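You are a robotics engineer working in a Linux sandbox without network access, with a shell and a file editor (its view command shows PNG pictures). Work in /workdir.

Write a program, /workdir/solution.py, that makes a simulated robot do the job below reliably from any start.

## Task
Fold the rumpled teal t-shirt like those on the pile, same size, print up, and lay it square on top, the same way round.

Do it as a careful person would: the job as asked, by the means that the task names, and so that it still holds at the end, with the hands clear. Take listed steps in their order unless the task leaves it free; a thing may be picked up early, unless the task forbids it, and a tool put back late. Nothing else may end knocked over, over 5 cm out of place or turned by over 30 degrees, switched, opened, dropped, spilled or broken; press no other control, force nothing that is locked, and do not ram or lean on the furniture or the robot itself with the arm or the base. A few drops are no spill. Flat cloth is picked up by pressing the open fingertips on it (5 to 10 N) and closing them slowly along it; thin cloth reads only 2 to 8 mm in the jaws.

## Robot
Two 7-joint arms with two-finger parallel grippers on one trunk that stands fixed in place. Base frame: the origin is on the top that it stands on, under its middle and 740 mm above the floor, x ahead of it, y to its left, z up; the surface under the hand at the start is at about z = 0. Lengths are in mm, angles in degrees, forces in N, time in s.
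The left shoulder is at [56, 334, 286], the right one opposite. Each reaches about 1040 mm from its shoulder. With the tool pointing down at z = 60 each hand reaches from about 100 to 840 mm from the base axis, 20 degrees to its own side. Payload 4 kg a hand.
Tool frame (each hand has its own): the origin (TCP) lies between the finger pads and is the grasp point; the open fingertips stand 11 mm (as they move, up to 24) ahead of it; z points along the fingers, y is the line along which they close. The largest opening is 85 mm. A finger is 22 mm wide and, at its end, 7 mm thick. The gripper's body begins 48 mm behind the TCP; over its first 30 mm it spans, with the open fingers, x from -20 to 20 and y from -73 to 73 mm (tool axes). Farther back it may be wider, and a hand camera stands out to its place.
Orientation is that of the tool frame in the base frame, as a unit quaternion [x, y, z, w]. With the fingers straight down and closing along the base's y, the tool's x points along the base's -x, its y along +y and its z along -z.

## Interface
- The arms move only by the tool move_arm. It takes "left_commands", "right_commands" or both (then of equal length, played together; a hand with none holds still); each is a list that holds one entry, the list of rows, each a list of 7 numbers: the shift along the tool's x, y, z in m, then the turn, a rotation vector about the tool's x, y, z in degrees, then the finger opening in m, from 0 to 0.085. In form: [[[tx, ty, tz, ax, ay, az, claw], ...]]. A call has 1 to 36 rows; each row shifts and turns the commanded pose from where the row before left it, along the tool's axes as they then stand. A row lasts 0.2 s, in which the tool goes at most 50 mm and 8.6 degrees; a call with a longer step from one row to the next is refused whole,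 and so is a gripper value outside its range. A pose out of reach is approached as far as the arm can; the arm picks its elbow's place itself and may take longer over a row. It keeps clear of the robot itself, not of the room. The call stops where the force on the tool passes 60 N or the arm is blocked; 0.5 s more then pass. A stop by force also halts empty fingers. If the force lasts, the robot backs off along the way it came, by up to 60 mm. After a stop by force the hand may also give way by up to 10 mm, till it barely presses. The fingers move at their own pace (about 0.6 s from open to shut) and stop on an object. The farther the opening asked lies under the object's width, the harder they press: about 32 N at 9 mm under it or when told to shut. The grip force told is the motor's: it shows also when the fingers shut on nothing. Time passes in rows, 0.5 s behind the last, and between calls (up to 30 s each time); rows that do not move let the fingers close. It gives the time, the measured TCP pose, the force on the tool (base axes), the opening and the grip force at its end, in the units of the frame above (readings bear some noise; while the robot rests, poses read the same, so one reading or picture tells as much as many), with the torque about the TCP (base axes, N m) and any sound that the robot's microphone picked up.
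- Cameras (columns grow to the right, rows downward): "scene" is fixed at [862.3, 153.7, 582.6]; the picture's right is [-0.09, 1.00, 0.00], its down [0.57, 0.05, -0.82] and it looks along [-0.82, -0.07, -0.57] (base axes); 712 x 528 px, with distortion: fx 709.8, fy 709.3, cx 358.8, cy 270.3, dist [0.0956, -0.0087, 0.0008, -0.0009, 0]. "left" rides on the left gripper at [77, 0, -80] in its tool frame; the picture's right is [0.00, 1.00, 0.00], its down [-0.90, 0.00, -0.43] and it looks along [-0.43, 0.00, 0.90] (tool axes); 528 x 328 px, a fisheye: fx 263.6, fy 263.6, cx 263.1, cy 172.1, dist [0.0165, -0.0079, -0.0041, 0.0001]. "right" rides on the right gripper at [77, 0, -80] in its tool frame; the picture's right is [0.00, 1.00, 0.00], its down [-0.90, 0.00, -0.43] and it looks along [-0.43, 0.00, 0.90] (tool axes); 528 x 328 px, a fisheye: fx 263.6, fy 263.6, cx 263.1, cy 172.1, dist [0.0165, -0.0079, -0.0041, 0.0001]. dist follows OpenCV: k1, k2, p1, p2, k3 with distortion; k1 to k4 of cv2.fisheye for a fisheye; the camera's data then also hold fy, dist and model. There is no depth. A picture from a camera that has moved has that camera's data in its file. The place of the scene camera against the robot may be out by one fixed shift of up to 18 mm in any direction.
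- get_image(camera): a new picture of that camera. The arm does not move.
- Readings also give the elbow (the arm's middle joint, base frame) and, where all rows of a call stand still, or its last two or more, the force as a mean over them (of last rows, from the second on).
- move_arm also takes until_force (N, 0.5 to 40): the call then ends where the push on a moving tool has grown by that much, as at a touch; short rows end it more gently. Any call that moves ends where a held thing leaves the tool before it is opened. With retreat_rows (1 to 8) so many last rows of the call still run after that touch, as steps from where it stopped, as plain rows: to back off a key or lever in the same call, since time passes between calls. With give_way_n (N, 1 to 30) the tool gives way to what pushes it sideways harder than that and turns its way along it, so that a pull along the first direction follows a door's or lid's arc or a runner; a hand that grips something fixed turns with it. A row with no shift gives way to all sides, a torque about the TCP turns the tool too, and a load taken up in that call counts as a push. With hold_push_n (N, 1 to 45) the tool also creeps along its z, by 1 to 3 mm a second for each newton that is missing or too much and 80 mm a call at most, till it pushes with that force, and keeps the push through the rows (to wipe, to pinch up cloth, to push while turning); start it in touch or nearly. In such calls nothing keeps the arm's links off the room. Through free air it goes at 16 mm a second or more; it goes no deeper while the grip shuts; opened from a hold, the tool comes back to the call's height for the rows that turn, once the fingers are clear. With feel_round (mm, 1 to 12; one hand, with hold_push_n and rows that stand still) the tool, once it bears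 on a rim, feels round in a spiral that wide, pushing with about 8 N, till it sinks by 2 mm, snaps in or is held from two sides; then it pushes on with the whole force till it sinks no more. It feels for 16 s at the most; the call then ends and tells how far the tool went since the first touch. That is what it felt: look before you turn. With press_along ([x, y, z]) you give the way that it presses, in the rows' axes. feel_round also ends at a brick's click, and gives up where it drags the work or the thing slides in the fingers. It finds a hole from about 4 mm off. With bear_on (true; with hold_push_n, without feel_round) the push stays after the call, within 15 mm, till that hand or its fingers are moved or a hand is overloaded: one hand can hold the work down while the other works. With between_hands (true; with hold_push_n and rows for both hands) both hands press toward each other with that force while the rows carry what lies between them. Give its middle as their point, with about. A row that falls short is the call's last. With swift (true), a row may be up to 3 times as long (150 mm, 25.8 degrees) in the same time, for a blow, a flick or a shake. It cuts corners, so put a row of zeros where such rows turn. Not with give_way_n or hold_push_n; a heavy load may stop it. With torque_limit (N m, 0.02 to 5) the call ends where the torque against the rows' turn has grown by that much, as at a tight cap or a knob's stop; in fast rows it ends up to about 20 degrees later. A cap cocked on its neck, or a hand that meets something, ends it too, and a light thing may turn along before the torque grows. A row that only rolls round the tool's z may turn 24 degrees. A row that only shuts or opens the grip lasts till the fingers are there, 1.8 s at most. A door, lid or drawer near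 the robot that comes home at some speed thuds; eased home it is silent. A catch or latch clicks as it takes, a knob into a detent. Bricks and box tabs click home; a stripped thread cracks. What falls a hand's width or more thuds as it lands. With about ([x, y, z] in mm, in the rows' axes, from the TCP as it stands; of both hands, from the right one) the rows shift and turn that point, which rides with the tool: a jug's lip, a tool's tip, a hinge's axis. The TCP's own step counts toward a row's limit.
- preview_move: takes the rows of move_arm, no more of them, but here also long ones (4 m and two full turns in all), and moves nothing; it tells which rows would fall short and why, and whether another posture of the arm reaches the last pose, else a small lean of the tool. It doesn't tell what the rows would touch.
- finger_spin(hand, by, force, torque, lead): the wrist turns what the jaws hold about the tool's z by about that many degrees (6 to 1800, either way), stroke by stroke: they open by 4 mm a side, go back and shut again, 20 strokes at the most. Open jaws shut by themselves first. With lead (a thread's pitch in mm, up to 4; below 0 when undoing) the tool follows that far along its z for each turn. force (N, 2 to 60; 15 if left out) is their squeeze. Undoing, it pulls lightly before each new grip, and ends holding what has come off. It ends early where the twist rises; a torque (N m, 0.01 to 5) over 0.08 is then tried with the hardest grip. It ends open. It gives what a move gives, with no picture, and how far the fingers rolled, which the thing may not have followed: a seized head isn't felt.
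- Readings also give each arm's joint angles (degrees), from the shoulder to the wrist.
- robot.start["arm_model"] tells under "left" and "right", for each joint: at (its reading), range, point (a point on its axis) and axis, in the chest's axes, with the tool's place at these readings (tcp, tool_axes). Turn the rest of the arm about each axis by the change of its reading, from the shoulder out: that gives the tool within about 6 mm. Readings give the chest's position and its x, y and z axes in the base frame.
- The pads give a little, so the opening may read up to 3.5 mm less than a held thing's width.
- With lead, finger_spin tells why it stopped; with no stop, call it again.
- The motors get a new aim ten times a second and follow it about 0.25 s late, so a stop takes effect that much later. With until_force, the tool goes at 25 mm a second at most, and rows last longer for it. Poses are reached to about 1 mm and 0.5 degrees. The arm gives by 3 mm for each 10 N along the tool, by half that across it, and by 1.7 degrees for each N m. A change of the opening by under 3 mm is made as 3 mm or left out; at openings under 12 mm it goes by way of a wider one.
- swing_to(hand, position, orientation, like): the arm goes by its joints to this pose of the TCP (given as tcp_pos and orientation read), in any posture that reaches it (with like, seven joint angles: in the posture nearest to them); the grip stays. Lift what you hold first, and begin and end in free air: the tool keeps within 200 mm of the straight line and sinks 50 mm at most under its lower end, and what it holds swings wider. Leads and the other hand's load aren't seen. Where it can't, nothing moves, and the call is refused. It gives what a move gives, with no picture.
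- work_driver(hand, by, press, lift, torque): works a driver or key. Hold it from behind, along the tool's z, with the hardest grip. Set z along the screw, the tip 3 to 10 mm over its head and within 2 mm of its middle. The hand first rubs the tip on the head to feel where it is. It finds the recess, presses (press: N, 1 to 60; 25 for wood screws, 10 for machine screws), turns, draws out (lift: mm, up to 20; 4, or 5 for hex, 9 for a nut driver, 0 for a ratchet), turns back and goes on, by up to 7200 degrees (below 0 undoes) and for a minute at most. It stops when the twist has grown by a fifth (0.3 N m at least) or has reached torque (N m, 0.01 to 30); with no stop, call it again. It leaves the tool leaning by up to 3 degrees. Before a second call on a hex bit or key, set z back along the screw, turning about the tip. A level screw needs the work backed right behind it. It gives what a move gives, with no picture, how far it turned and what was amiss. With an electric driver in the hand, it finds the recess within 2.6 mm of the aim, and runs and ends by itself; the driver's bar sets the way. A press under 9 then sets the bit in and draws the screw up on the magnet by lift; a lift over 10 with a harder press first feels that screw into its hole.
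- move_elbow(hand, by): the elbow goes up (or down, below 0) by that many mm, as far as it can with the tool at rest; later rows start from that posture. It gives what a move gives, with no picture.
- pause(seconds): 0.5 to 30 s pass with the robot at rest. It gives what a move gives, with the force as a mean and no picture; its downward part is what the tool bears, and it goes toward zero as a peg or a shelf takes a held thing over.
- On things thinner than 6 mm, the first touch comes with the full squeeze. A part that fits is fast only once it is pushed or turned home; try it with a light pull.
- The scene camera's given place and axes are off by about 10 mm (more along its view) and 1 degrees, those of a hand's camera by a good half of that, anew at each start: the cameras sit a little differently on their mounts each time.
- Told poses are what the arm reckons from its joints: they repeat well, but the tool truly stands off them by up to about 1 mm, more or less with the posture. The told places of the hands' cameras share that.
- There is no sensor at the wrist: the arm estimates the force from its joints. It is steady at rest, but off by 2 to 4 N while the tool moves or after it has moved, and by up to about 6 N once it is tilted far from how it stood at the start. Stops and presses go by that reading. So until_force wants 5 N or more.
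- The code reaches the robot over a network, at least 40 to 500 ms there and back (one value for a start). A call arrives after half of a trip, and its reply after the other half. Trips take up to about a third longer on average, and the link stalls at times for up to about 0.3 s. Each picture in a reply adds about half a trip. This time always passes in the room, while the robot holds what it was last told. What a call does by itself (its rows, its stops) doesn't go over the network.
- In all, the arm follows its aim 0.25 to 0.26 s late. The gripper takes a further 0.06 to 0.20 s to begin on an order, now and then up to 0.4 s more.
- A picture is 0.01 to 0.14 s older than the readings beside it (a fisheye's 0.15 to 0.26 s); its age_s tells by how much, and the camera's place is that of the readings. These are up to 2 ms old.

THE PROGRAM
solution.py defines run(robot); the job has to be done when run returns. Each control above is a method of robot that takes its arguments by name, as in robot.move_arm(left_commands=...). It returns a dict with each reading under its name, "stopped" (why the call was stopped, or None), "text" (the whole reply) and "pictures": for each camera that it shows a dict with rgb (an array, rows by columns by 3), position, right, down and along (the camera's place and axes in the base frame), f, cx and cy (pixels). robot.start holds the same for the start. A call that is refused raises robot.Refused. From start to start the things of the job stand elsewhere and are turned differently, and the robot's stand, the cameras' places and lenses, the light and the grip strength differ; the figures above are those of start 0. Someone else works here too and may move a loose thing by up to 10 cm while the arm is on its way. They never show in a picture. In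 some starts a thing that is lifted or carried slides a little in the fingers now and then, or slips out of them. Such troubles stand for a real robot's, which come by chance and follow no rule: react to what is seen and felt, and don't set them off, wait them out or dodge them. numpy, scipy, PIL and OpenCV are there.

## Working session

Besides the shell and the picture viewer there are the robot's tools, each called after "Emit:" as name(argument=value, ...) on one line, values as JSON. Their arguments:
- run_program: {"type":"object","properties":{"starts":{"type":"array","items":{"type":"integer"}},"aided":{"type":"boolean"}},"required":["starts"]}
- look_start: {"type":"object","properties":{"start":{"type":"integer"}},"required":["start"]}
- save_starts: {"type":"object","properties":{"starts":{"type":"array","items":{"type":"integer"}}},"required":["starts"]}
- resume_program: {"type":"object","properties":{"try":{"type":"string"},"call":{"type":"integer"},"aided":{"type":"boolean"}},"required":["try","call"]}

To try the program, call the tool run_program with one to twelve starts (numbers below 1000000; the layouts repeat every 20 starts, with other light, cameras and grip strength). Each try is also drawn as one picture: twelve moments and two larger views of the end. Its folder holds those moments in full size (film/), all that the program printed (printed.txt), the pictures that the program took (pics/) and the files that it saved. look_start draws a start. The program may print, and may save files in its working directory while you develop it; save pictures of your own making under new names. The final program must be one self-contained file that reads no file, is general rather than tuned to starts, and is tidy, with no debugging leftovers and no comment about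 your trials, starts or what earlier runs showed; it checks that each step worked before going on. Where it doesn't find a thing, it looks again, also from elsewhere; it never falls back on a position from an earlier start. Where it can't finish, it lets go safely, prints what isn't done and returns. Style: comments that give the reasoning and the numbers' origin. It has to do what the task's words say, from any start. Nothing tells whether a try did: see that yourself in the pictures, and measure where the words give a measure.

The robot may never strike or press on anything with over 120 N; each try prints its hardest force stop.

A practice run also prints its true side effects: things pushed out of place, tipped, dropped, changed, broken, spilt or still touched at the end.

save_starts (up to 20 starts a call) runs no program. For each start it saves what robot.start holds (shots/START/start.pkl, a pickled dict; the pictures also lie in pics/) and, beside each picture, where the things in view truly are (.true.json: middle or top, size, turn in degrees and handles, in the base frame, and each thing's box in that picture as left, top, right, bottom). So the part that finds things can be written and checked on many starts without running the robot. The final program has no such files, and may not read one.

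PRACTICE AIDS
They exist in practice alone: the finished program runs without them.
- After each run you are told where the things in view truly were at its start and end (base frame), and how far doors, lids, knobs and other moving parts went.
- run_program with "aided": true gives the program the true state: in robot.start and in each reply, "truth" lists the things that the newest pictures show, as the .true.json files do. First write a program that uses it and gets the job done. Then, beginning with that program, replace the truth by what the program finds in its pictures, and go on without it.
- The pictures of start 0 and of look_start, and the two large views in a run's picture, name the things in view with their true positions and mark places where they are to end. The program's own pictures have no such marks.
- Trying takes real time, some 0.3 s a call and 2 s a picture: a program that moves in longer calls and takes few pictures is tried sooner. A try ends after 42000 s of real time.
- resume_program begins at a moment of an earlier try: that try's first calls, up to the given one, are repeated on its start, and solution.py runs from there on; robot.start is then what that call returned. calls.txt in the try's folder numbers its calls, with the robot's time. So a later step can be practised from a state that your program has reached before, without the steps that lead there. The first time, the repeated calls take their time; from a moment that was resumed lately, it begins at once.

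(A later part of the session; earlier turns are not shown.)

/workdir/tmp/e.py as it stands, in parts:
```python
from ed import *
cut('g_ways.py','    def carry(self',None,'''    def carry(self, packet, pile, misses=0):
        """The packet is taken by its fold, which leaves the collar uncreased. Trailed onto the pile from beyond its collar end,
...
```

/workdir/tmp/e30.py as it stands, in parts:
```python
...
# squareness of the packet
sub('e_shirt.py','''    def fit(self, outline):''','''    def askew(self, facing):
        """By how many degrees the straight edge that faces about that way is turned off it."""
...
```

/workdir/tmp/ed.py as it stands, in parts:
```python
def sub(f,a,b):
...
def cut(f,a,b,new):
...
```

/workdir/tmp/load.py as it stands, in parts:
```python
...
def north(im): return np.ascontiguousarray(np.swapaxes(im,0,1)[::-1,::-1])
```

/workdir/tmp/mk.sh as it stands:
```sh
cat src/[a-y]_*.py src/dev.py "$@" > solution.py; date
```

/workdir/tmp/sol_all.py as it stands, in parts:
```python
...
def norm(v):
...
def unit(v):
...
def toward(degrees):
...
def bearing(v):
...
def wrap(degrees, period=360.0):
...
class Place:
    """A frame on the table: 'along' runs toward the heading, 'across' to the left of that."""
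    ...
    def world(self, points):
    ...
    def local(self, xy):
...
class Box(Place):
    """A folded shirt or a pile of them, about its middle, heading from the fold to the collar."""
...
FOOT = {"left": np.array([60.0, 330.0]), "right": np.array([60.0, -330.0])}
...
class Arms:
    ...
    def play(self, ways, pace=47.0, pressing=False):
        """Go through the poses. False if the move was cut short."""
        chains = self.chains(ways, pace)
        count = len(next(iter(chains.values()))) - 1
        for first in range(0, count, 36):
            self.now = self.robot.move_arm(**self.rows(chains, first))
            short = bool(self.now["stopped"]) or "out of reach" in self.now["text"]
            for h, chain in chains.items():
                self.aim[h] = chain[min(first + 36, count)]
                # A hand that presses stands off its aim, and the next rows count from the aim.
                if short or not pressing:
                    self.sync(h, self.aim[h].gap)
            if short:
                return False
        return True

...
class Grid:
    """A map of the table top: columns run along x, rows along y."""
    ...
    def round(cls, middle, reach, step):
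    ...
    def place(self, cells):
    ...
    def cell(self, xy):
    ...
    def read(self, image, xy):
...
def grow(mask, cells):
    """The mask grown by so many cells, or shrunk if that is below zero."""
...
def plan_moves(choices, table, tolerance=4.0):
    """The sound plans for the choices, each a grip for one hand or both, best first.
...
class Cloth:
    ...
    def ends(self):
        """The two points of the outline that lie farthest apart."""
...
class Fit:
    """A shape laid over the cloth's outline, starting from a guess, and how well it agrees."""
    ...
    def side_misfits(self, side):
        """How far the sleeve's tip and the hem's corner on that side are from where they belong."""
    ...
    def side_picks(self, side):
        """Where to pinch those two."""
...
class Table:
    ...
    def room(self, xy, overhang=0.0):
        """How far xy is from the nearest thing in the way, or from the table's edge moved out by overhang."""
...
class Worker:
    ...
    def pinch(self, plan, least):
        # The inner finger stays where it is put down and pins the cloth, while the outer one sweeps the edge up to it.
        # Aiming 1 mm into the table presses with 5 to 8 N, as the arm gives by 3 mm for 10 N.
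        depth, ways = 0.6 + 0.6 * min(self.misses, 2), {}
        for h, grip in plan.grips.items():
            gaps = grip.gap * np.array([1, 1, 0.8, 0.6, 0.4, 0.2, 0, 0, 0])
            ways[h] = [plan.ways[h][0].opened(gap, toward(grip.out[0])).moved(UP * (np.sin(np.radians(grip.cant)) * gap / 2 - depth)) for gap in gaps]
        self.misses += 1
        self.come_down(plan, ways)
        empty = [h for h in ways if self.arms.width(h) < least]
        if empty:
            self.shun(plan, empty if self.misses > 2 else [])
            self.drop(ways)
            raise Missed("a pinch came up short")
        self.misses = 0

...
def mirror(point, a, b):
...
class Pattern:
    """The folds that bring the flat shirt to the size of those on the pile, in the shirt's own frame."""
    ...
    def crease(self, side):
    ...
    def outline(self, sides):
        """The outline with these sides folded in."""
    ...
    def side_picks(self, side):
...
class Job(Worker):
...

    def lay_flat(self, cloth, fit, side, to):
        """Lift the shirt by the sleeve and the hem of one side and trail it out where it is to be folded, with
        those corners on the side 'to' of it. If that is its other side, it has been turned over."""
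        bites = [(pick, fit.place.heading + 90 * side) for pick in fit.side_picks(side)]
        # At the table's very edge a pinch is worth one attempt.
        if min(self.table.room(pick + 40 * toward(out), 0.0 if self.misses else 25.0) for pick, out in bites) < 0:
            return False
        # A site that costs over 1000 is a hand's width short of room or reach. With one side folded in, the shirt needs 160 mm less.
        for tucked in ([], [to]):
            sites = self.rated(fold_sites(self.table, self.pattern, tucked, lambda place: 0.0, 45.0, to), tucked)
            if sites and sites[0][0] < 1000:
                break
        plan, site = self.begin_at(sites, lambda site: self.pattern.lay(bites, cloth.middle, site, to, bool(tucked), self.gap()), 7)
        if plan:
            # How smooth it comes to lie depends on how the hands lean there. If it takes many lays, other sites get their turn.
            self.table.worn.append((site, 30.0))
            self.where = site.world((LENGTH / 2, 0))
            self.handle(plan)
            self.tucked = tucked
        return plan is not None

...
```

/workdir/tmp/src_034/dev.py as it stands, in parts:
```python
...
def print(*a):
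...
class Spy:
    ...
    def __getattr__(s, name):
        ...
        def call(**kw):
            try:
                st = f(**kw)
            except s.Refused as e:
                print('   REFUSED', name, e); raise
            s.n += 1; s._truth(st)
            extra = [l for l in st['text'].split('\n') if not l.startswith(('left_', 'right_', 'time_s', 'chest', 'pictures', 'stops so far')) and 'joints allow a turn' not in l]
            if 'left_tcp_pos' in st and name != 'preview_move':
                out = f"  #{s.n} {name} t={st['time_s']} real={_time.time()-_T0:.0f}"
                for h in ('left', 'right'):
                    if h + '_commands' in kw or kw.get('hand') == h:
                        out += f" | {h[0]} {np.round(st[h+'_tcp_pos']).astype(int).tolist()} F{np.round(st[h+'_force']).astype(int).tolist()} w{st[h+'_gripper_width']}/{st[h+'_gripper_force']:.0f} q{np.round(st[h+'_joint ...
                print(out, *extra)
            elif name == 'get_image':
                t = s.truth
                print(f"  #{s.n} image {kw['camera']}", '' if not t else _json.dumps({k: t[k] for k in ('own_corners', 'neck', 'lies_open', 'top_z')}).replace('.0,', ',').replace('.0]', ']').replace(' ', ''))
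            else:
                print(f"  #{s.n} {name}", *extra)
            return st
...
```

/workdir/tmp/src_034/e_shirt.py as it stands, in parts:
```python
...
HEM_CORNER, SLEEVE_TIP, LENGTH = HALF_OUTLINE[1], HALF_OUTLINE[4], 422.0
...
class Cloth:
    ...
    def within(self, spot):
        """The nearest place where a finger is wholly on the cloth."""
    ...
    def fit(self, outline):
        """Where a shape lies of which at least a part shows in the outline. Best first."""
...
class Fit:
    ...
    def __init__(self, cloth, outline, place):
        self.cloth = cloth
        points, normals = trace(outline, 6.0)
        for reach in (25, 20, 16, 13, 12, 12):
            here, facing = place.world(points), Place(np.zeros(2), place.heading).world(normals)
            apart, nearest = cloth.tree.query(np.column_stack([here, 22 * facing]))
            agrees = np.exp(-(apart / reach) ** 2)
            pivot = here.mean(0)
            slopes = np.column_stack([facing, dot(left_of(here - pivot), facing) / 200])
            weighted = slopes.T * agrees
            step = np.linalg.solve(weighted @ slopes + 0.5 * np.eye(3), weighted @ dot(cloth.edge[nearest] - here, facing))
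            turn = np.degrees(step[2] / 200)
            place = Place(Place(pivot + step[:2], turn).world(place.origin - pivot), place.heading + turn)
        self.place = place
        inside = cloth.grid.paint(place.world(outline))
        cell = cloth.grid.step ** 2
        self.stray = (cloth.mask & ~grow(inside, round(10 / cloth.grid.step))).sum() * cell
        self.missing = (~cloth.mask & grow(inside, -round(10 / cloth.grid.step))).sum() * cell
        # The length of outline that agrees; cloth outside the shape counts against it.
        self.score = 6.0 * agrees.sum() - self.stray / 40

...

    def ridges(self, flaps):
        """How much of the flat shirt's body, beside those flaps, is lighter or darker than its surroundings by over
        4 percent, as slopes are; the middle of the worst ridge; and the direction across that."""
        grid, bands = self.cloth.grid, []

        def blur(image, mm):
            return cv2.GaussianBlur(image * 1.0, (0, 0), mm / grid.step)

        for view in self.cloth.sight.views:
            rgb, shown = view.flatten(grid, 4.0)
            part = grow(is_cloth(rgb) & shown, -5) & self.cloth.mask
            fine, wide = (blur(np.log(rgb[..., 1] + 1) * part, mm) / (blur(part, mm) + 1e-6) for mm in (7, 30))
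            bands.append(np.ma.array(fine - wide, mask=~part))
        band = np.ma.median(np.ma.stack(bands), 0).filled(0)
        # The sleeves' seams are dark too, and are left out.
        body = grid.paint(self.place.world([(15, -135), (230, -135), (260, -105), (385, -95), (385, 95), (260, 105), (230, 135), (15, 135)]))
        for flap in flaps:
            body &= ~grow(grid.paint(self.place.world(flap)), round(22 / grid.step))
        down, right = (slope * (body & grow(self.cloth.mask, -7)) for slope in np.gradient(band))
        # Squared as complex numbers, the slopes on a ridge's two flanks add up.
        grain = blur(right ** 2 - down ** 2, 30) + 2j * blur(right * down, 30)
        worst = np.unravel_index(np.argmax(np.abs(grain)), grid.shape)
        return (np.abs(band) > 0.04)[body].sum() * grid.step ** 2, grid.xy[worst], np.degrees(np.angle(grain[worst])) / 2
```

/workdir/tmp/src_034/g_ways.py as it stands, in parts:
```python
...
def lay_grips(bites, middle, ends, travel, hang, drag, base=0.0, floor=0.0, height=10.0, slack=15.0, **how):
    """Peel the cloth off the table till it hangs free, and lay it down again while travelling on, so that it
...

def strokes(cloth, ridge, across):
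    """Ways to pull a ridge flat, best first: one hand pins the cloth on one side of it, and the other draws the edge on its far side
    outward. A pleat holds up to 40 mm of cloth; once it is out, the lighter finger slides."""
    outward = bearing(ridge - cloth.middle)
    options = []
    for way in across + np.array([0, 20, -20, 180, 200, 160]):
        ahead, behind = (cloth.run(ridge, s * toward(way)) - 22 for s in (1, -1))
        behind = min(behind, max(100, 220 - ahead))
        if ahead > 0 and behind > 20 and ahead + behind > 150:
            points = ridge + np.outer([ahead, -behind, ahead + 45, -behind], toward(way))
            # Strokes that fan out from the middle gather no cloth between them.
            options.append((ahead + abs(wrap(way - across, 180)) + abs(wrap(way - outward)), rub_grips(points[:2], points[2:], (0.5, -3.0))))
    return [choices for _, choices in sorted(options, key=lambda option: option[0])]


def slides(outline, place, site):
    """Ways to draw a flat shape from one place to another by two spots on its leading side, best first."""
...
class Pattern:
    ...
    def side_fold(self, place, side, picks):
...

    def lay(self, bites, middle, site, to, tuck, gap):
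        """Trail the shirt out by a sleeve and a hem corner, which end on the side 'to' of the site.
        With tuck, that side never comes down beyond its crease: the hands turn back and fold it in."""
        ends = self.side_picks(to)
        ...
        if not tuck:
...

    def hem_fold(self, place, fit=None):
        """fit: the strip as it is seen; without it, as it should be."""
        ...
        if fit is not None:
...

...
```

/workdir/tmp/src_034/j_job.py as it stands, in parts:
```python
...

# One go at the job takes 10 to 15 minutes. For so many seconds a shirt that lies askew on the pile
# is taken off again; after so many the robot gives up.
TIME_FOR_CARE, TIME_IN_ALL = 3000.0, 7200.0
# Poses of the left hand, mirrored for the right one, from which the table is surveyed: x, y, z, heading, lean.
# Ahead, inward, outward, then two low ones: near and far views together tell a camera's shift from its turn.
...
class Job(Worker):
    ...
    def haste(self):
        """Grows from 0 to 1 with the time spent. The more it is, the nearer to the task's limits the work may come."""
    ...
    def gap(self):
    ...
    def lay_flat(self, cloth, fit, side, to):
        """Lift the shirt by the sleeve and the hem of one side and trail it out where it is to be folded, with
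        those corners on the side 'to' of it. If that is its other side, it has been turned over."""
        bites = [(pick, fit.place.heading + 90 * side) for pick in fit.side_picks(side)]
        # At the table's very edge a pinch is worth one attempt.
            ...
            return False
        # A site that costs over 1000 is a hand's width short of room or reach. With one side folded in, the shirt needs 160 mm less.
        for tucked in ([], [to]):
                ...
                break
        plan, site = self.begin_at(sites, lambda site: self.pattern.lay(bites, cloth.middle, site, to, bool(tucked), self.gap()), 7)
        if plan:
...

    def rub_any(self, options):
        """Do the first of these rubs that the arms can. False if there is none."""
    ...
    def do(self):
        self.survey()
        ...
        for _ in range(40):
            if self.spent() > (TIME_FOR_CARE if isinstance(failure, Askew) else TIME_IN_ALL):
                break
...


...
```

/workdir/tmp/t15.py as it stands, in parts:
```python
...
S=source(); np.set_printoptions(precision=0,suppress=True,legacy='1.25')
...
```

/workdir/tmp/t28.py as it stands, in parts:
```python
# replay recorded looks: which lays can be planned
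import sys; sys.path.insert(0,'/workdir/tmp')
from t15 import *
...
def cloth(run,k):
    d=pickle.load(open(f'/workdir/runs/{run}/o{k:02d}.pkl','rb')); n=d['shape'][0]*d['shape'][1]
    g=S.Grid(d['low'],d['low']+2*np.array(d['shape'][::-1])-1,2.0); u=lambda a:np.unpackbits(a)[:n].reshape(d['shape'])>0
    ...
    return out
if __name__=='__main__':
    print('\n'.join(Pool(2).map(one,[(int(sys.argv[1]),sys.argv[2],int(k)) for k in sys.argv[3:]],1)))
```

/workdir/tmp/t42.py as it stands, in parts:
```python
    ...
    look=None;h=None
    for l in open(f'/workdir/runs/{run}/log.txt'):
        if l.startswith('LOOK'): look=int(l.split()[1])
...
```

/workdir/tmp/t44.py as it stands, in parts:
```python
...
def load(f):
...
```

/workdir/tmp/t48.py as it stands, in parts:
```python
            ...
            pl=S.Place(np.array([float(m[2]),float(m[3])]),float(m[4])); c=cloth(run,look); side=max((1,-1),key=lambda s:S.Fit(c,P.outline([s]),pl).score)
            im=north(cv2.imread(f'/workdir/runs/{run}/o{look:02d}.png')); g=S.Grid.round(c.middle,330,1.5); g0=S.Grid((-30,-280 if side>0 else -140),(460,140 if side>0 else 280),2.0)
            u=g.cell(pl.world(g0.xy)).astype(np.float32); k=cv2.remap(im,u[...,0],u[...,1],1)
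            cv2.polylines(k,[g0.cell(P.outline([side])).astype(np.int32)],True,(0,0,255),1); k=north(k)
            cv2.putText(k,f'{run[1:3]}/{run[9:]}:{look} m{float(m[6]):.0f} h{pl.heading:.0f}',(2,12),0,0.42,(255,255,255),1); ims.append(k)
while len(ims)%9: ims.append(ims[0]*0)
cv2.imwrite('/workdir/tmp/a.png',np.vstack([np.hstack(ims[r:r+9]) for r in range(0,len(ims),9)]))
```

```bash
cd /workdir && export OMP_NUM_THREADS=1 && cat > tmp/t51.py <<'EOF'
# tucked lays: true corners before and after
import sys,re,ast; sys.path.insert(0,'/workdir/tmp')
from t28 import *
P=S.Pattern(S.Box(np.zeros(2),0,223.,185.,56.))
def truth(run,k): return pickle.load(open(f'/workdir/runs/{run}/o{k:02d}.pkl','rb'))['truth']
I=lambda a:str(np.round(a).astype(int).tolist()).replace(' ','')
for run in sys.argv[1:]:
    L=open(f'/workdir/runs/{run}/log.txt').read().split('\n'); look=0; H=None; prev=None
    for l in L:
        if l.startswith('LOOK'): look=int(l.split()[1])
        if l.startswith('HANDLE'): H=l; W=[]
        if 'came up short' in l: H=None
        if H and ' move_arm ' in l: W.append(re.findall(r' w([\d.-]+)/',l))
        m=re.match(r'fit (-?\d+) Place\(origin=array\(\[ *(\S+?) *, +(\S+?) *\]\), heading=(\S+)\) stray (\S+) missing (\S+)',l)
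        if not m: continue
        pl=S.Place(np.array([float(m[2]),float(m[3])]),float(m[4]))
        if H and H.split()[1]=='lay_flat':
            d=ast.literal_eval(H[H.index('{'):]); picks=np.array([v[0] for v in d.values()]); ends=np.array([v[1][:2] for v in d.values()]); side=int(np.sign(prev.local(picks)[:,1].mean()))
            a,b=(np.array(truth(run,k)['own_corners'])[:,:2] for k in (look-1,look)); i=int(np.argmin(S.norm(a[:2]-picks[1])))
            best=None
            for to in (1,-1):
                loc=np.array([S.mirror(p,*P.crease(to)) for p in P.side_picks(to)]); h=S.bearing(ends[0]-ends[1])-S.bearing(loc[0]-loc[1]); s=S.Place(np.zeros(2),h); s.origin=ends[0]-s.world(loc[0])
                e=to*s.local(b[1-i])[1]
                if best is None or e<best[0]: best=(e,to,s)
            _,to,s=best; F=lambda p:s.local(p)*(1,to)
            print(f'{run[1:3]}/{run[9:]}:{look:<2} hem={list(d)[1][0]} s{side:+d} to{to:+d} h{s.heading%360:.0f} c{float(H.split()[4]):.0f} w{"/".join(W[1])} off hem{I((prev.local(a[i])-prev.local(picks[1]))*(1,side))} slv{I((prev.local(a[2+i])-prev.local(picks[0]))*(1,side))} | held hem{I(F(b[i]))} slv{I(F(b[2+i]))} free hem{I(F(b[1-i]))} slv{I(F(b[3-i]))} neck{I(F(np.array(truth(run,look)["neck"])))} m{float(m[6]):.0f}')
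        prev=pl; H=None
EOF
python tmp/t51.py 028_start75 028_start95 028_start115 033_start95 033_start115
```

```text
28/75:4  hem=l s+1 to+1 h324 c3 w4.0/2.4 off hem[-12,28] slv[-20,-422] | held hem[8,1] slv[300,-249] free hem[-7,-121] slv[321,-52] neck[363,-8] m4312
28/75:10 hem=l s-1 to+1 h318 c10 w2.0/2.0 off hem[-15,26] slv[22,-412] | held hem[27,23] slv[314,-244] free hem[18,-131] slv[291,-77] neck[306,-34] m13004
28/75:11 hem=l s-1 to+1 h324 c4 w3.3/2.4 off hem[-14,11] slv[-17,-152] | held hem[7,15] slv[302,-200] free hem[-5,-130] slv[323,-40] neck[400,10] m940
28/75:12 hem=l s-1 to+1 h324 c4 w2.9/2.9 off hem[-11,25] slv[38,-153] | held hem[13,9] slv[283,-224] free hem[-10,-109] slv[327,-89] neck[406,-24] m4928
28/75:18 hem=r s-1 to+1 h336 c4 w3.3/5.3 off hem[-13,22] slv[40,-425] | held hem[22,-22] slv[267,-228] free hem[-46,-120] slv[330,-58] neck[373,1] m7828
28/95:14 hem=r s+1 to+1 h336 c14 w2.0/2.0 off hem[-3,28] slv[-13,-476] | held hem[29,8] slv[263,-254] free hem[-34,-167] slv[309,-50] neck[373,-20] m296
28/95:25 hem=r s+1 to+1 h336 c14 w2.4/1.5 off hem[-11,26] slv[-8,-468] | held hem[12,74] slv[263,-251] free hem[-38,-124] slv[317,-68] neck[382,-26] m1648
28/115:10 hem=r s-1 to+1 h336 c13 w2.8/2.4 off hem[-19,21] slv[-121,-169] | held hem[-9,19] slv[293,-237] free hem[-2,-156] slv[324,-61] neck[394,1] m3476
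28/115:22 hem=l s+1 to+1 h318 c4 w2.4/2.8 off hem[-18,28] slv[0,-411] | held hem[2,16] slv[278,-255] free hem[-11,-160] slv[314,-83] neck[209,-11] m20484
28/115:23 hem=l s-1 to-1 h294 c9 w3.2/2.0 off hem[-13,29] slv[30,-157] | held hem[3,9] slv[314,-229] free hem[10,-173] slv[312,-80] neck[294,-50] m13816
28/115:29 hem=l s+1 to+1 h324 c3 w2.4/3.2 off hem[-19,25] slv[-9,-324] | held hem[2,23] slv[355,-212] free hem[16,-164] slv[331,-92] neck[283,-7] m19548
28/115:35 hem=r s-1 to-1 h108 c10 w2.8/2.0 off hem[-18,28] slv[-185,-14] | held hem[-4,51] slv[308,-239] free hem[-6,-144] slv[314,-74] neck[397,9] m1944
33/95:9  hem=r s-1 to+1 h336 c5 w2.0/3.3 off hem[-1,15] slv[0,-471] | held hem[10,-6] slv[282,-269] free hem[-45,-157] slv[314,-57] neck[387,-37] m292
33/95:24 hem=r s+1 to+1 h336 c12 w2.9/2.0 off hem[-9,29] slv[7,-423] | held hem[29,99] slv[269,-246] free hem[157,-83] slv[319,-67] neck[384,-15] m13064
33/95:28 hem=r s+1 to-1 h305 c9 w1.5/3.5 off hem[255,111] slv[92,-219] | held hem[321,-44] slv[248,174] free hem[339,-72] slv[-27,-5] neck[39,130] m12536
33/95:34 hem=r s+1 to+1 h336 c11 w1.5/2.4 off hem[-10,-1] slv[-6,-460] | held hem[-7,30] slv[251,-256] free hem[-40,-153] slv[312,-33] neck[349,-15] m5068
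33/95:35 hem=l s-1 to+1 h318 c5 w3.3/2.4 off hem[-15,21] slv[87,-200] | held hem[11,16] slv[291,-259] free hem[-15,-127] slv[322,-73] neck[346,-23] m4168
33/95:36 hem=l s-1 to-1 h282 c8 w2.9/2.0 off hem[-16,18] slv[22,-170] | held hem[-3,9] slv[310,-255] free hem[-20,-170] slv[322,-58] neck[402,-13] m0
33/115:4  hem=r s-1 to+1 h336 c4 w2.4/3.2 off hem[-15,28] slv[-25,-441] | held hem[3,-7] slv[300,-244] free hem[-16,-138] slv[317,-64] neck[335,-8] m7460
33/115:6  hem=l s-1 to+1 h318 c4 w2.4/2.4 off hem[-12,19] slv[14,-168] | held hem[7,33] slv[311,-225] free hem[1,-126] slv[322,-75] neck[397,7] m3636
33/115:7  hem=l s-1 to+1 h318 c5 w2.8/2.4 off hem[-12,16] slv[29,-136] | held hem[17,24] slv[279,-200] free hem[-14,-127] slv[336,-58] neck[341,-14] m4896
33/115:10 hem=l s-1 to+1 h318 c4 w2.4/2.4 off hem[-13,14] slv[64,-161] | held hem[18,41] slv[274,-215] free hem[27,-116] slv[334,-81] neck[394,-10] m7028
33/115:11 hem=l s-1 to+1 h324 c5 w2.4/2.4 off hem[-12,16] slv[51,-142] | held hem[12,11] slv[297,-206] free hem[18,-110] slv[327,-42] neck[392,20] m6784
33/115:12 hem=l s-1 to+1 h318 c4 w2.8/3.2 off hem[-15,6] slv[47,-148] | held hem[12,18] slv[310,-194] free hem[-4,-125] slv[330,-75] neck[377,-1] m7848
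33/115:13 hem=l s-1 to+1 h324 c4 w2.4/2.4 off hem[-12,25] slv[42,-114] | held hem[9,14] slv[274,-220] free hem[3,-125] slv[331,-55] neck[348,1] m9756
33/115:14 hem=l s-1 to+1 h222 c2 w3.6/3.2 off hem[-15,15] slv[41,-162] | held hem[4,8] slv[256,-214] free hem[-4,-120] slv[317,-64] neck[386,-14] m10056
33/115:15 hem=l s-1 to+1 h222 c2 w2.4/2.0 off hem[-18,22] slv[54,-149] | held hem[3,22] slv[277,-194] free hem[-4,-117] slv[320,-30] neck[346,-6] m16704
33/115:26 hem=r s+1 to+1 h336 c11 w2.0/2.4 off hem[-12,21] slv[28,-412] | held hem[7,48] slv[288,-258] free hem[-30,-136] slv[322,-50] neck[389,-22] m1584
33/115:33 hem=r s-1 to+1 h336 c5 w2.8/3.6 off hem[-11,10] slv[1,-456] | held hem[7,1] slv[300,-234] free hem[-16,-137] slv[320,-65] neck[397,3] m816
33/115:39 hem=r s-1 to+1 h336 c5 w2.4/2.8 off hem[5,3] slv[-5,-452] | held hem[20,26] slv[285,-235] free hem[-10,-142] slv[327,-57] neck[381,-3] m1424
```

```bash
cd /workdir && export OMP_NUM_THREADS=1 && sed -n 20,40p tmp/t28.py; cat > tmp/t52.py <<'EOF'
# looks after a spread on layout 15: fitted outline, picks, and why no lay
import sys,re,ast; sys.path.insert(0,'/workdir/tmp')
from t28 import *
def cases(runs):
  for run in runs:
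    L=open(f'/workdir/runs/{run}/log.txt').read().split('\n'); look=0; H=None
    for n,l in enumerate(L):
        if l.startswith('LOOK'): look=int(l.split()[1])
        if l.startswith('HANDLE'): H=l.split()[1]
        m=re.match(r'fit (-?\d+) Place\(origin=array\(\[ *(\S+?) *, +(\S+?) *\]\), heading=(\S+)\) stray (\S+) missing (\S+)',l)
        if m and H=='spread':
            rest=L[n+1:]; e=next((k for k,x in enumerate(rest) if x.startswith('LOOK')),len(rest)); nx=' '.join(x.split()[1] for x in rest[:e] if x.startswith(('HANDLE','a pinch')))
            yield run,look,int(m[1]),S.Place(np.array([float(m[2]),float(m[3])]),float(m[4])),nx
if __name__=='__main__':
  ims=[]
  for run,look,sc,pl,nx in cases(sys.argv[1:]):
    c=cloth(run,look); im=north(cv2.imread(f'/workdir/runs/{run}/o{look:02d}.png')); g=S.Grid.round(c.middle,330,1.5); g0=S.Grid((180,50),(830,720),3.0)
    u=g.cell(g0.xy).astype(np.float32); k=cv2.remap(im,u[...,0],u[...,1],1); f=S.Fit(c,S.OUTLINE,pl)
    cv2.circle(k,tuple(g0.cell(S.FOOT['right']).astype(int).tolist()),int(850/3),(255,255,255),1)
    for s in (1,-1):
        if sc>330 and f.side_misfits(s).max()<52:
            for p,col in zip(f.side_picks(s),((0,0,255),(255,0,0))): cv2.circle(k,tuple(g0.cell(p).astype(int).tolist()),4,col,-1)
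    k=north(k); cv2.putText(k,f'{run[1:3]}/{run[9:]}:{look} {nx}',(2,12),0,0.45,(255,255,255),1); ims.append(k)
  while len(ims)%8: ims.append(ims[0]*0)
  cv2.imwrite('/workdir/tmp/b2.png',np.vstack([np.hstack(ims[r:r+8]) for r in range(0,len(ims),8)]))
EOF
python tmp/t52.py 028_start75 028_start95 028_start115 033_start95 033_start115
```

```text
    lay,run,k=a
    j=mk(lay); c=cloth(run,k); fit=c.fit(S.OUTLINE)[0]; up=len(c.ink)*4>500; out=f'{k} fit {fit.score:.0f} up {up}'
    for s in (1,-1):
        m=fit.side_misfits(s)
        if fit.score<330 or m.max()>52: continue
        bites=[(p,fit.place.heading+90*s) for p in fit.side_picks(s)]
        out+=f'\n  side {s} picks {bites[0][0]} {bites[1][0]} out {S.wrap(bites[0][1]):.0f} room {[round(float(j.table.room(p+40*S.toward(o)))) for p,o in bites]}'
        for to in (1,-1):
            ends=j.pattern.side_picks(to)
            for cst,site in j.rated(S.fold_sites(j.table,j.pattern,[],lambda p:0.,45.,to),[])[:2]:
                ch=S.lay_grips(bites,c.middle,site.world(ends),site.heading+90*to,hang=S.SLEEVE_TIP[1]+abs(ends[:,1].mean())+10,drag=60.,gap=32.,wipe=12.)
                pl=sorted(S.plan_moves(ch,j.table,1e9),key=lambda p:p.fault)
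                out+=f'\n    to{to} {site.origin} h{site.heading:.0f} '+(f'fault {pl[0].fault:.0f}'+why(pl[0]) if pl else 'none')
    return out
if __name__=='__main__':
    print('\n'.join(Pool(2).map(one,[(int(sys.argv[1]),sys.argv[2],int(k)) for k in sys.argv[3:]],1)))
```

View /workdir/tmp/b2.png

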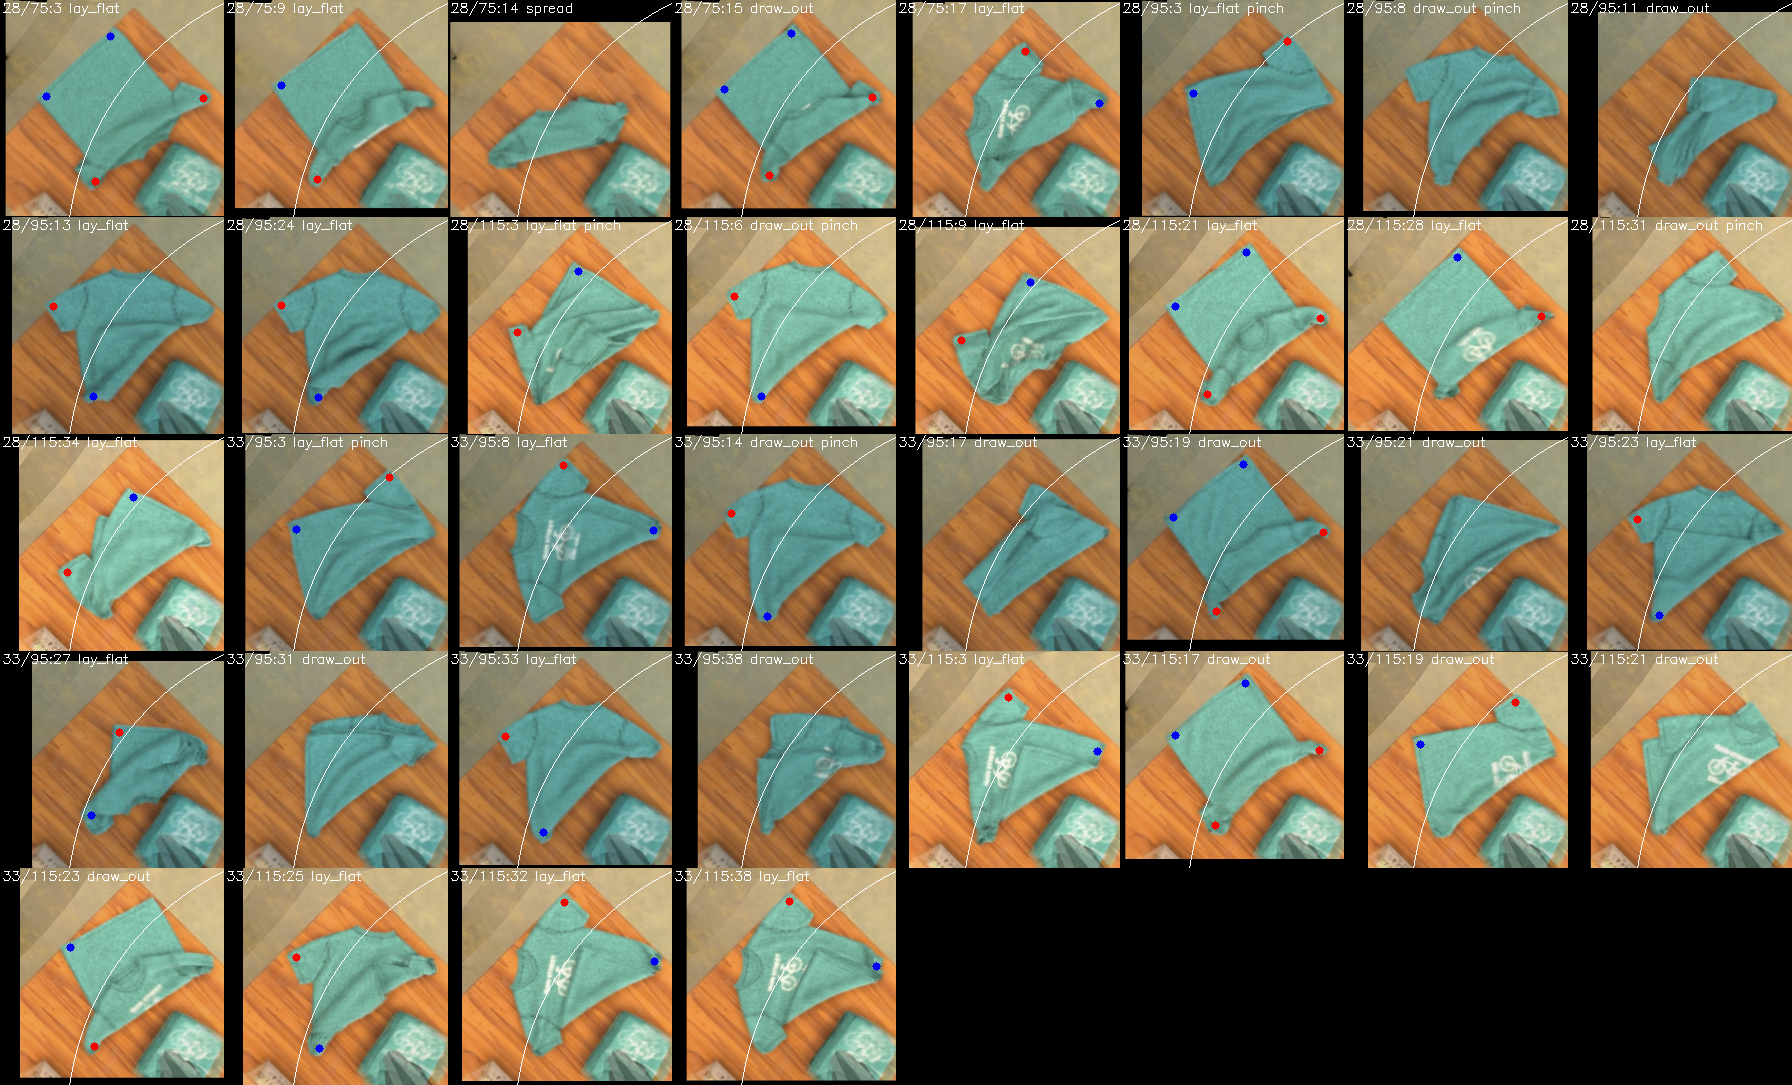

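```bash
cd /workdir && grep -n "print('" src/*.py | cut -c1-220; sed -n '/def open_up/,/would not lie flat/p' src/j_job.py; cat tmp/ed.py
```

```text
src/dev.py:23:                print('   REFUSED', name, e); raise
src/j_job.py:64:                print('PILE', box)
src/j_job.py:198:            print('fit', round(fit.score), fit.place, 'stray', fit.stray, 'missing', fit.missing, np.round(list(misfits.values())).tolist(), print_up, 'area', cloth.area, 'len', norm(np.subtract(*cloth.e
src/j_job.py:264:            print('fold', done, round(fit.score), fit.place, 'stray', fit.stray, 'missing', fit.missing)
src/j_job.py:278:        print('packet', packet, 'skew', round(fold, 1), round(sides, 1), 'hem', self.pattern.hem)
src/j_job.py:314:        print('CHECK', level, round(agreement, 2), over.ravel(), round(filled, 3), round(wrap(box.heading - pile.heading, 90), 1), pile.local(ink.mean(0)))
    def open_up(self):
        """Work the shirt open till it lies flat and smooth, print down."""
        stroked, smoothings = 0, 0
        while self.spent() < TIME_IN_ALL:
            cloth = self.find()
            fit, flaps = cloth.fit(self.pattern.outline(self.tucked))[0], [self.pattern.flap(s) for s in self.tucked]
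            print_up = len(cloth.ink) * cloth.grid.step ** 2 > 500
            misfits = {s: fit.side_misfits(s) for s in (1, -1) if s not in self.tucked}
            whole = fit.stray < 2000 and fit.missing < 9000 and all(sleeve < 45 and hem < 26 for sleeve, hem in misfits.values())
            print('fit', round(fit.score), fit.place, 'stray', fit.stray, 'missing', fit.missing, np.round(list(misfits.values())).tolist(), print_up, 'area', cloth.area, 'len', norm(np.subtract(*cloth.ends())), 'ridges', fit.ridges(flaps)[0] if fit.score > 800 else '')
            try:
                if whole and not print_up:
                    area, ridge, across = fit.ridges(flaps)
                    # A pleat shows as a ridge. Cloth that is missing without one is folded under; half the collar makes 2000 square mm.
                    if area < 2500 + 250 * smoothings + 2000 * self.haste() and fit.missing < 900 + 600 * self.haste():
                        return fit
                    smoothings += 1
                    if area > 2500 and stroked < 5 and self.rub_any(strokes(cloth, ridge, across)):
                        stroked += 1
                        continue
                stroked = 0
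                # The corners that were last held may have a tuck in them, which a pinch there would keep.
                sides = sorted((s for s in misfits if fit.score > 330 and misfits[s].max() < 52),
                               key=lambda s: misfits[s].sum() + 40 * np.all(norm(fit.side_picks(s)[:, None] - self.released).min(1, initial=999) < 50))
                if any(self.lay_flat(cloth, fit, s, s * turn) for turn in ((-1, 1) if print_up else (1, -1)) for s in sides):
                    continue
                if len(self.released) != 1 or norm(np.subtract(*cloth.ends())) < 440 or not self.spread(cloth):
                    self.draw_out(cloth)
            except Trouble as trouble:
                print(trouble)
        raise Trouble("the shirt would not lie flat")
def sub(f,a,b):
    f='/workdir/src/'+f if '/' not in f else f
    t=open(f).read(); assert t.count(a)==1,(f,a,t.count(a)); open(f,'w').write(t.replace(a,b))
def cut(f,a,b,new):
    f='/workdir/src/'+f if '/' not in f else f
    t=open(f).read(); i=t.index(a); j=t.index(b,i) if b else len(t); open(f,'w').write(t[:i]+new+t[j:])
```

```bash
cd /workdir/tmp && cat > e60.py <<'EOF'
from ed import *
cut('j_job.py',"        bites = [(pick, fit.place.heading + 90 * side) for pick","        # A site that costs over 1000",'''        out, picks, depths = fit.place.heading + 90 * side, fit.side_picks(side), np.arange(0, 37, 4.0)
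        # The outer finger must find the table, so near its edge the pinch lies deeper in the cloth.
        roomy = self.table.room(picks[:, None] + (self.gap() + 6 - depths)[:, None] * toward(out)) >= 0
        if not roomy.any(1).all():
            return False
        deeper = depths[roomy.argmax(1)]
        bites = [(cloth.within(pick), out) for pick in picks - np.outer(deeper, toward(out))]
''')
sub('j_job.py',"self.pattern.lay(bites, cloth.middle,","self.pattern.lay(bites, deeper, cloth.middle,")
cut('g_ways.py',"    def lay(self, bites,","    def hem_fold",'''    def lay(self, bites, deeper, middle, site, to, tuck, gap):
        """Trail the shirt out by a sleeve and a hem corner, pinched so much deeper than usual, which end on the side 'to' of the site.
        With tuck, that side never comes down beyond its crease: the hands turn back and fold it in."""
        ends = self.side_picks(to) - np.outer(deeper, (0, to))
        hang, travel = SLEEVE_TIP[1] + abs(ends[:, 1].mean()) + 10, site.heading + 90 * to
        if not tuck:
            return lay_grips(bites, middle, site.world(ends), travel, hang, drag=60.0, gap=gap, wipe=12.0)
        # They turn 130 mm up. The cloth then slants down at about 50 degrees, and so lags 60 mm behind;
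        # it also hangs some 20 mm toward the hem.
        lays = lay_grips(bites, middle, site.world(ends + (18, 60 * to)), travel, hang - 20, drag=100.0, gap=gap)
        return [{h: replace(grip, way=np.vstack([grip.way[:-2], fold[h].way[5:]]), out=np.pad(grip.out, (0, 4), "edge")) for h, grip in lay.items()}
                for lay, fold in zip(lays, self.side_fold(site, to, site.world(ends)))]

''')
sub('g_ways.py','''def strokes(cloth, ridge, across):
    """Ways to pull a ridge flat, best first: one hand pins the cloth on one side of it, and the other draws the edge on its far side
    outward. A pleat holds up to 40 mm of cloth; once it is out, the lighter finger slides."""''','''def strokes(cloth, ridge, across, barred):
    """Ways to pull a ridge flat, best first: one hand pins the cloth on one side of it, and the other draws the edge on its far side
    outward. A pleat holds up to 40 mm of cloth; once it is out, the lighter finger slides. barred: bearings in which a flap would open."""''')
sub('g_ways.py',"and ahead + behind > 150:","and ahead + behind > 150 and all(abs(wrap(way - bar)) > 60 for bar in barred):")
sub('e_shirt.py',"        self.missing = (~cloth.mask & grow(inside, -round(10 / cloth.grid.step))).sum() * cell\n","        self.bare = ~cloth.mask & grow(inside, -round(10 / cloth.grid.step))\n        self.missing = self.bare.sum() * cell\n")
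sub('e_shirt.py',"    def ridges(self, flaps):",'''    def hollow(self):
        """A spot behind the edge that falls farthest short of the shape, and the bearing in which it does."""
        bare = self.cloth.grid.xy[self.bare]
        short, nearest = spatial.cKDTree(self.cloth.edge).query(bare)
        worst = norm(bare - bare[np.argmax(short)]) < 60
        edge = self.cloth.edge[nearest[worst]]
        way = unit((bare[worst] - edge).sum(0))
        return self.cloth.within(edge.mean(0) - 60 * way), bearing(way)

    def ridges(self, flaps):''')
sub('j_job.py',"        stroked, smoothings = 0, 0\n","        stroked, smoothings, lacked = 0, 0, np.inf\n")
cut('j_job.py',"            try:\n                if whole and not print_up:","                # The corners that were last held",'''            barred = [fit.place.heading + 90 * s for s in self.tucked]
            try:
                # Where there is so little room, a new lay is rarely better. So draw the edges out as long as that helps.
                if self.tucked and not print_up and fit.stray < 2000 and 1500 < fit.missing < min(16000, 0.9 * lacked):
                    lacked = fit.missing
                    if self.rub_any(strokes(cloth, *fit.hollow(), barred)):
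                        continue
                if whole and not print_up:
                    area, ridge, across = fit.ridges(flaps)
                    # A pleat shows as a ridge. Cloth that is missing without one is folded under; half the collar makes 2000 square mm.
                    if area < 2500 + 250 * smoothings + 2000 * self.haste() and fit.missing < 900 + 600 * self.haste():
                        return fit
                    smoothings += 1
                    if area > 2500 and stroked < 5 and self.rub_any(strokes(cloth, ridge, across, barred)):
                        stroked += 1
                        continue
                stroked, lacked = 0, np.inf
''')
sub('j_job.py',"and 1500 < fit.missing < min","and allowed < fit.missing < min")
sub('j_job.py',"and fit.missing < 900 + 600 * self.haste():","and fit.missing < allowed:")
sub('j_job.py',"            barred = [fit.place.heading + 90 * s for s in self.tucked]\n","            barred, allowed = [fit.place.heading + 90 * s for s in self.tucked], 900 + 600 * self.haste()\n")
EOF
python e60.py && cat > t53.py <<'EOF'
# replay: lays planned after the recorded spreads, and hollow strokes after the recorded lays
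import sys,re; sys.path.insert(0,'/workdir/tmp')
from t52 import *
RUNS='028_start75 028_start95 028_start115 033_start95 033_start115'.split()
J=mk(15); J.ready=lambda plan:True
def one(a):
    run,look,sc,pl,nx=a; c=cloth(run,look); f=S.Fit(c,S.OUTLINE,pl); up=len(c.ink)*4>500; out=[]; J.table.worn=[]
    J.handle=lambda plan:out.append(f'cost {plan.cost:.0f}')
    sides=[s for s in (1,-1) if sc>330 and f.side_misfits(s).max()<52]
    for turn in ((-1,1) if up else (1,-1)):
        if any(J.lay_flat(c,f,s,s*turn) for s in sides): out.append('UP' if (turn==1)==up else 'down'); break
    return f'{run}:{look} was {nx}; sides {sides} now {out}'
C=[c for c in cases(RUNS) if c[2]>600]
print('\n'.join(Pool(2).map(one,C,1)))
EOF
cd .. && export OMP_NUM_THREADS=1 && time python tmp/t53.py
```

```text
028_start75:3 was lay_flat; sides [1, -1] now ['cost 4', 'down']
028_start75:9 was lay_flat; sides [-1] now ['cost 12', 'UP']
028_start75:15 was draw_out; sides [1, -1] now ['cost 4', 'down']
028_start75:17 was lay_flat; sides [-1] now ['cost 4', 'down']
028_start95:3 was lay_flat pinch; sides [1] now ['cost 5', 'down']
028_start95:8 was draw_out pinch; sides [] now []
028_start95:13 was lay_flat; sides [1] now ['cost 14', 'down']
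028_start95:24 was lay_flat; sides [1] now ['cost 13', 'down']
028_start115:3 was lay_flat pinch; sides [-1] now ['cost 19', 'UP']
028_start115:6 was draw_out pinch; sides [1] now ['cost 14', 'down']
028_start115:9 was lay_flat; sides [-1] now ['cost 14', 'down']
028_start115:21 was lay_flat; sides [1, -1] now ['cost 4', 'down']
028_start115:28 was lay_flat; sides [1] now ['cost 5', 'UP']
028_start115:31 was draw_out pinch; sides [] now []
033_start95:3 was lay_flat pinch; sides [1] now ['cost 7', 'down']
033_start95:8 was lay_flat; sides [-1] now ['cost 4', 'down']
033_start95:14 was draw_out pinch; sides [1] now []
033_start95:19 was draw_out; sides [1, -1] now ['cost 4', 'down']
033_start95:23 was lay_flat; sides [1] now ['cost 13', 'down']
033_start95:33 was lay_flat; sides [1] now ['cost 12', 'down']
033_start115:3 was lay_flat; sides [-1] now ['cost 3', 'down']
033_start115:17 was draw_out; sides [1, -1] now ['cost 5', 'down']
033_start115:19 was draw_out; sides [1] now ['cost 5', 'UP']
033_start115:23 was draw_out; sides [-1] now ['cost 14', 'down']
033_start115:25 was lay_flat; sides [1] now ['cost 12', 'down']
033_start115:32 was lay_flat; sides [-1] now ['cost 4', 'down']
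033_start115:38 was lay_flat; sides [-1] now ['cost 4', 'down']
real	2m48.305s
user	5m33.292s
sys	0m0.157s
```

```bash
cd /workdir && export OMP_NUM_THREADS=1 && python - <<'EOF'
s=open('tmp/t48.py').read()
s=s.replace("ims=[]\nfor","ims=[]; J=mk(15)\nfor").replace("; k=north(k)","""
            f=S.Fit(c,P.outline([side]),pl)
            if f.missing<900 or len(c.ink)*4>500: continue
            p=next((ps[0] for o in S.strokes(c,*f.hollow(),[pl.heading+90*side]) for ps in [S.plan_moves(o,J.table)] if ps),None)
            if p:
                for gr in p.grips.values():
                    a,b=[tuple(g0.cell(pl.local(gr.way[i])).astype(int).tolist()) for i in (0,-1)]; cv2.circle(k,a,4,(255,0,0),-1); cv2.line(k,a,b,(255,0,0),2)
            k=north(k)""").replace('tmp/a.png','tmp/b3.png')
open('tmp/t54.py','w').write(s)
EOF
python tmp/t54.py lay_flat,stroke 028_start75 028_start115 033_start95 033_start115
```

```text
(no output)
```

View /workdir/tmp/b3.png

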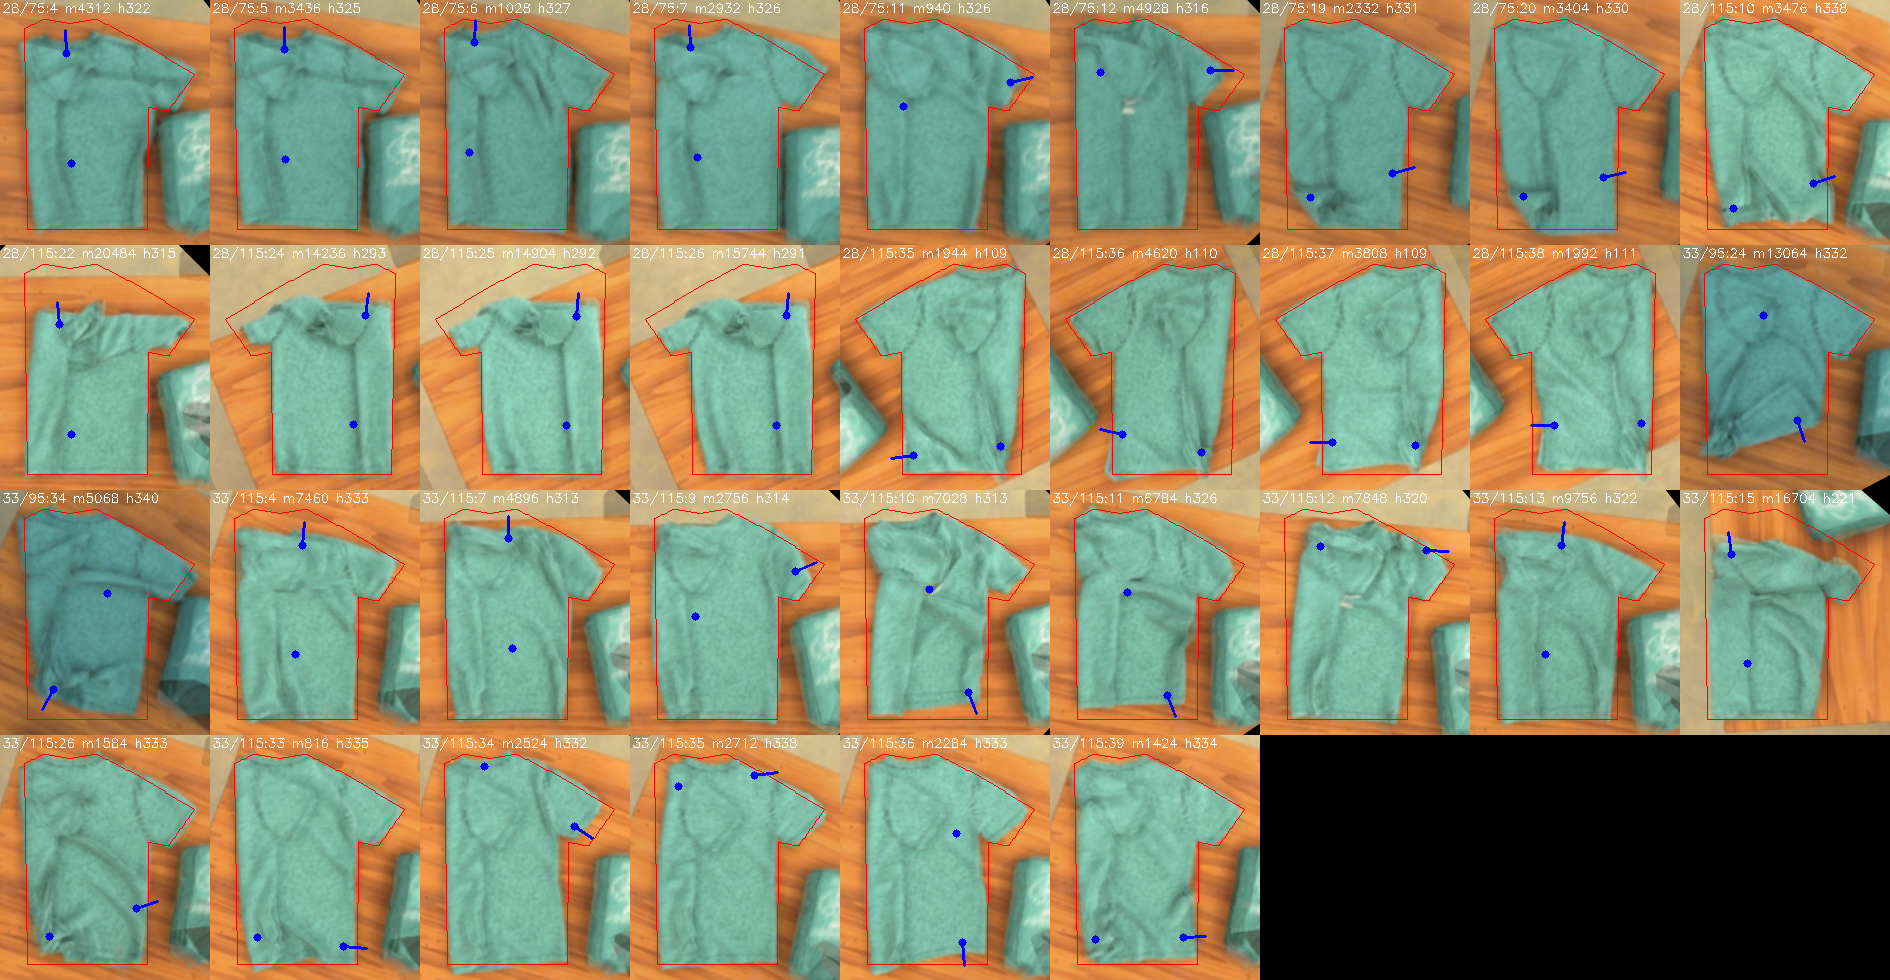

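```bash
cd /workdir/tmp && cat > e61.py <<'EOF'
from ed import *
sub('e_shirt.py','"""A spot behind the edge that falls farthest short of the shape, and the bearing in which it does."""','"""By how much the cloth falls short of the shape at the most, a spot behind that edge, and the bearing in which it does."""')
sub('e_shirt.py',"return self.cloth.within(edge.mean(0) - 60 * way), bearing(way)","return short.max(), self.cloth.within(edge.mean(0) - 60 * way), bearing(way)")
cut('j_job.py',"            barred, allowed = ","                # The corners that were last held",'''            # Cloth that is missing is pleated or folded under; half the collar makes 2000 square mm.
            full = fit.missing < 900 + 600 * self.haste()
            try:
                if self.tucked and not full and not print_up and fit.stray < 2000:
                    # A flap that came out a little wide leaves only a thin strip bare.
                    short, spot, way = fit.hollow()
                    full = short < 22 and fit.missing < 3000
                    # With so little room a new lay is rarely better, so the edges are drawn out as long as that helps.
                    if not full and fit.missing < min(16000, 0.9 * lacked) and self.rub_any(strokes(cloth, spot, way, [])):
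                        lacked = fit.missing
                        continue
                if whole and not print_up:
                    area, ridge, across = fit.ridges(flaps)
                    if full and area < 2500 + 250 * smoothings + 2000 * self.haste():
                        return fit
                    smoothings += 1
                    if area > 2500 and stroked < 5 and self.rub_any(strokes(cloth, ridge, across, [fit.place.heading + 90 * s for s in self.tucked])):
                        stroked += 1
                        continue
                stroked, lacked = 0, np.inf
''')
cut('j_job.py',"# One go at the job takes","# Poses of the left hand",'''# One go at the job takes 10 to 15 minutes, and twice that on a cramped table. For the first seconds
# the work is held to tighter limits than the task's; after the second a shirt on the pile stays there; after the third the robot gives up.
TIME_FOR_CARE, TIME_TO_UNDO, TIME_IN_ALL = 3000.0, 5400.0, 7200.0
''')
sub('j_job.py','''# One go at the job takes 10 to 15 minutes, and twice that on a cramped table. For the first seconds
# the work is held to tighter limits than the task's; after the second a shirt on the pile stays there; after the third the robot gives up.
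TIME_FOR_CARE, TIME_TO_UNDO, TIME_IN_ALL = 3000.0, 5400.0, 7200.0
''','''# One go at the job takes 10 to 15 minutes, and twice that on a cramped table.
TIME_FOR_CARE = 3000.0  # for so many seconds the work is held to tighter limits than the task's
TIME_TO_UNDO = 5400.0   # till then a shirt that lies askew on the pile is taken off again
TIME_IN_ALL = 7200.0    # then the robot gives up
''')
sub('j_job.py',"(TIME_FOR_CARE if isinstance","(TIME_TO_UNDO if isinstance")
EOF
python e61.py && cd .. && bash tmp/mk.sh dev/hook.py && python -m pyflakes solution.py | head
```

```text
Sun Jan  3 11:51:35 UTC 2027
python3.13: No module named pyflakes
```

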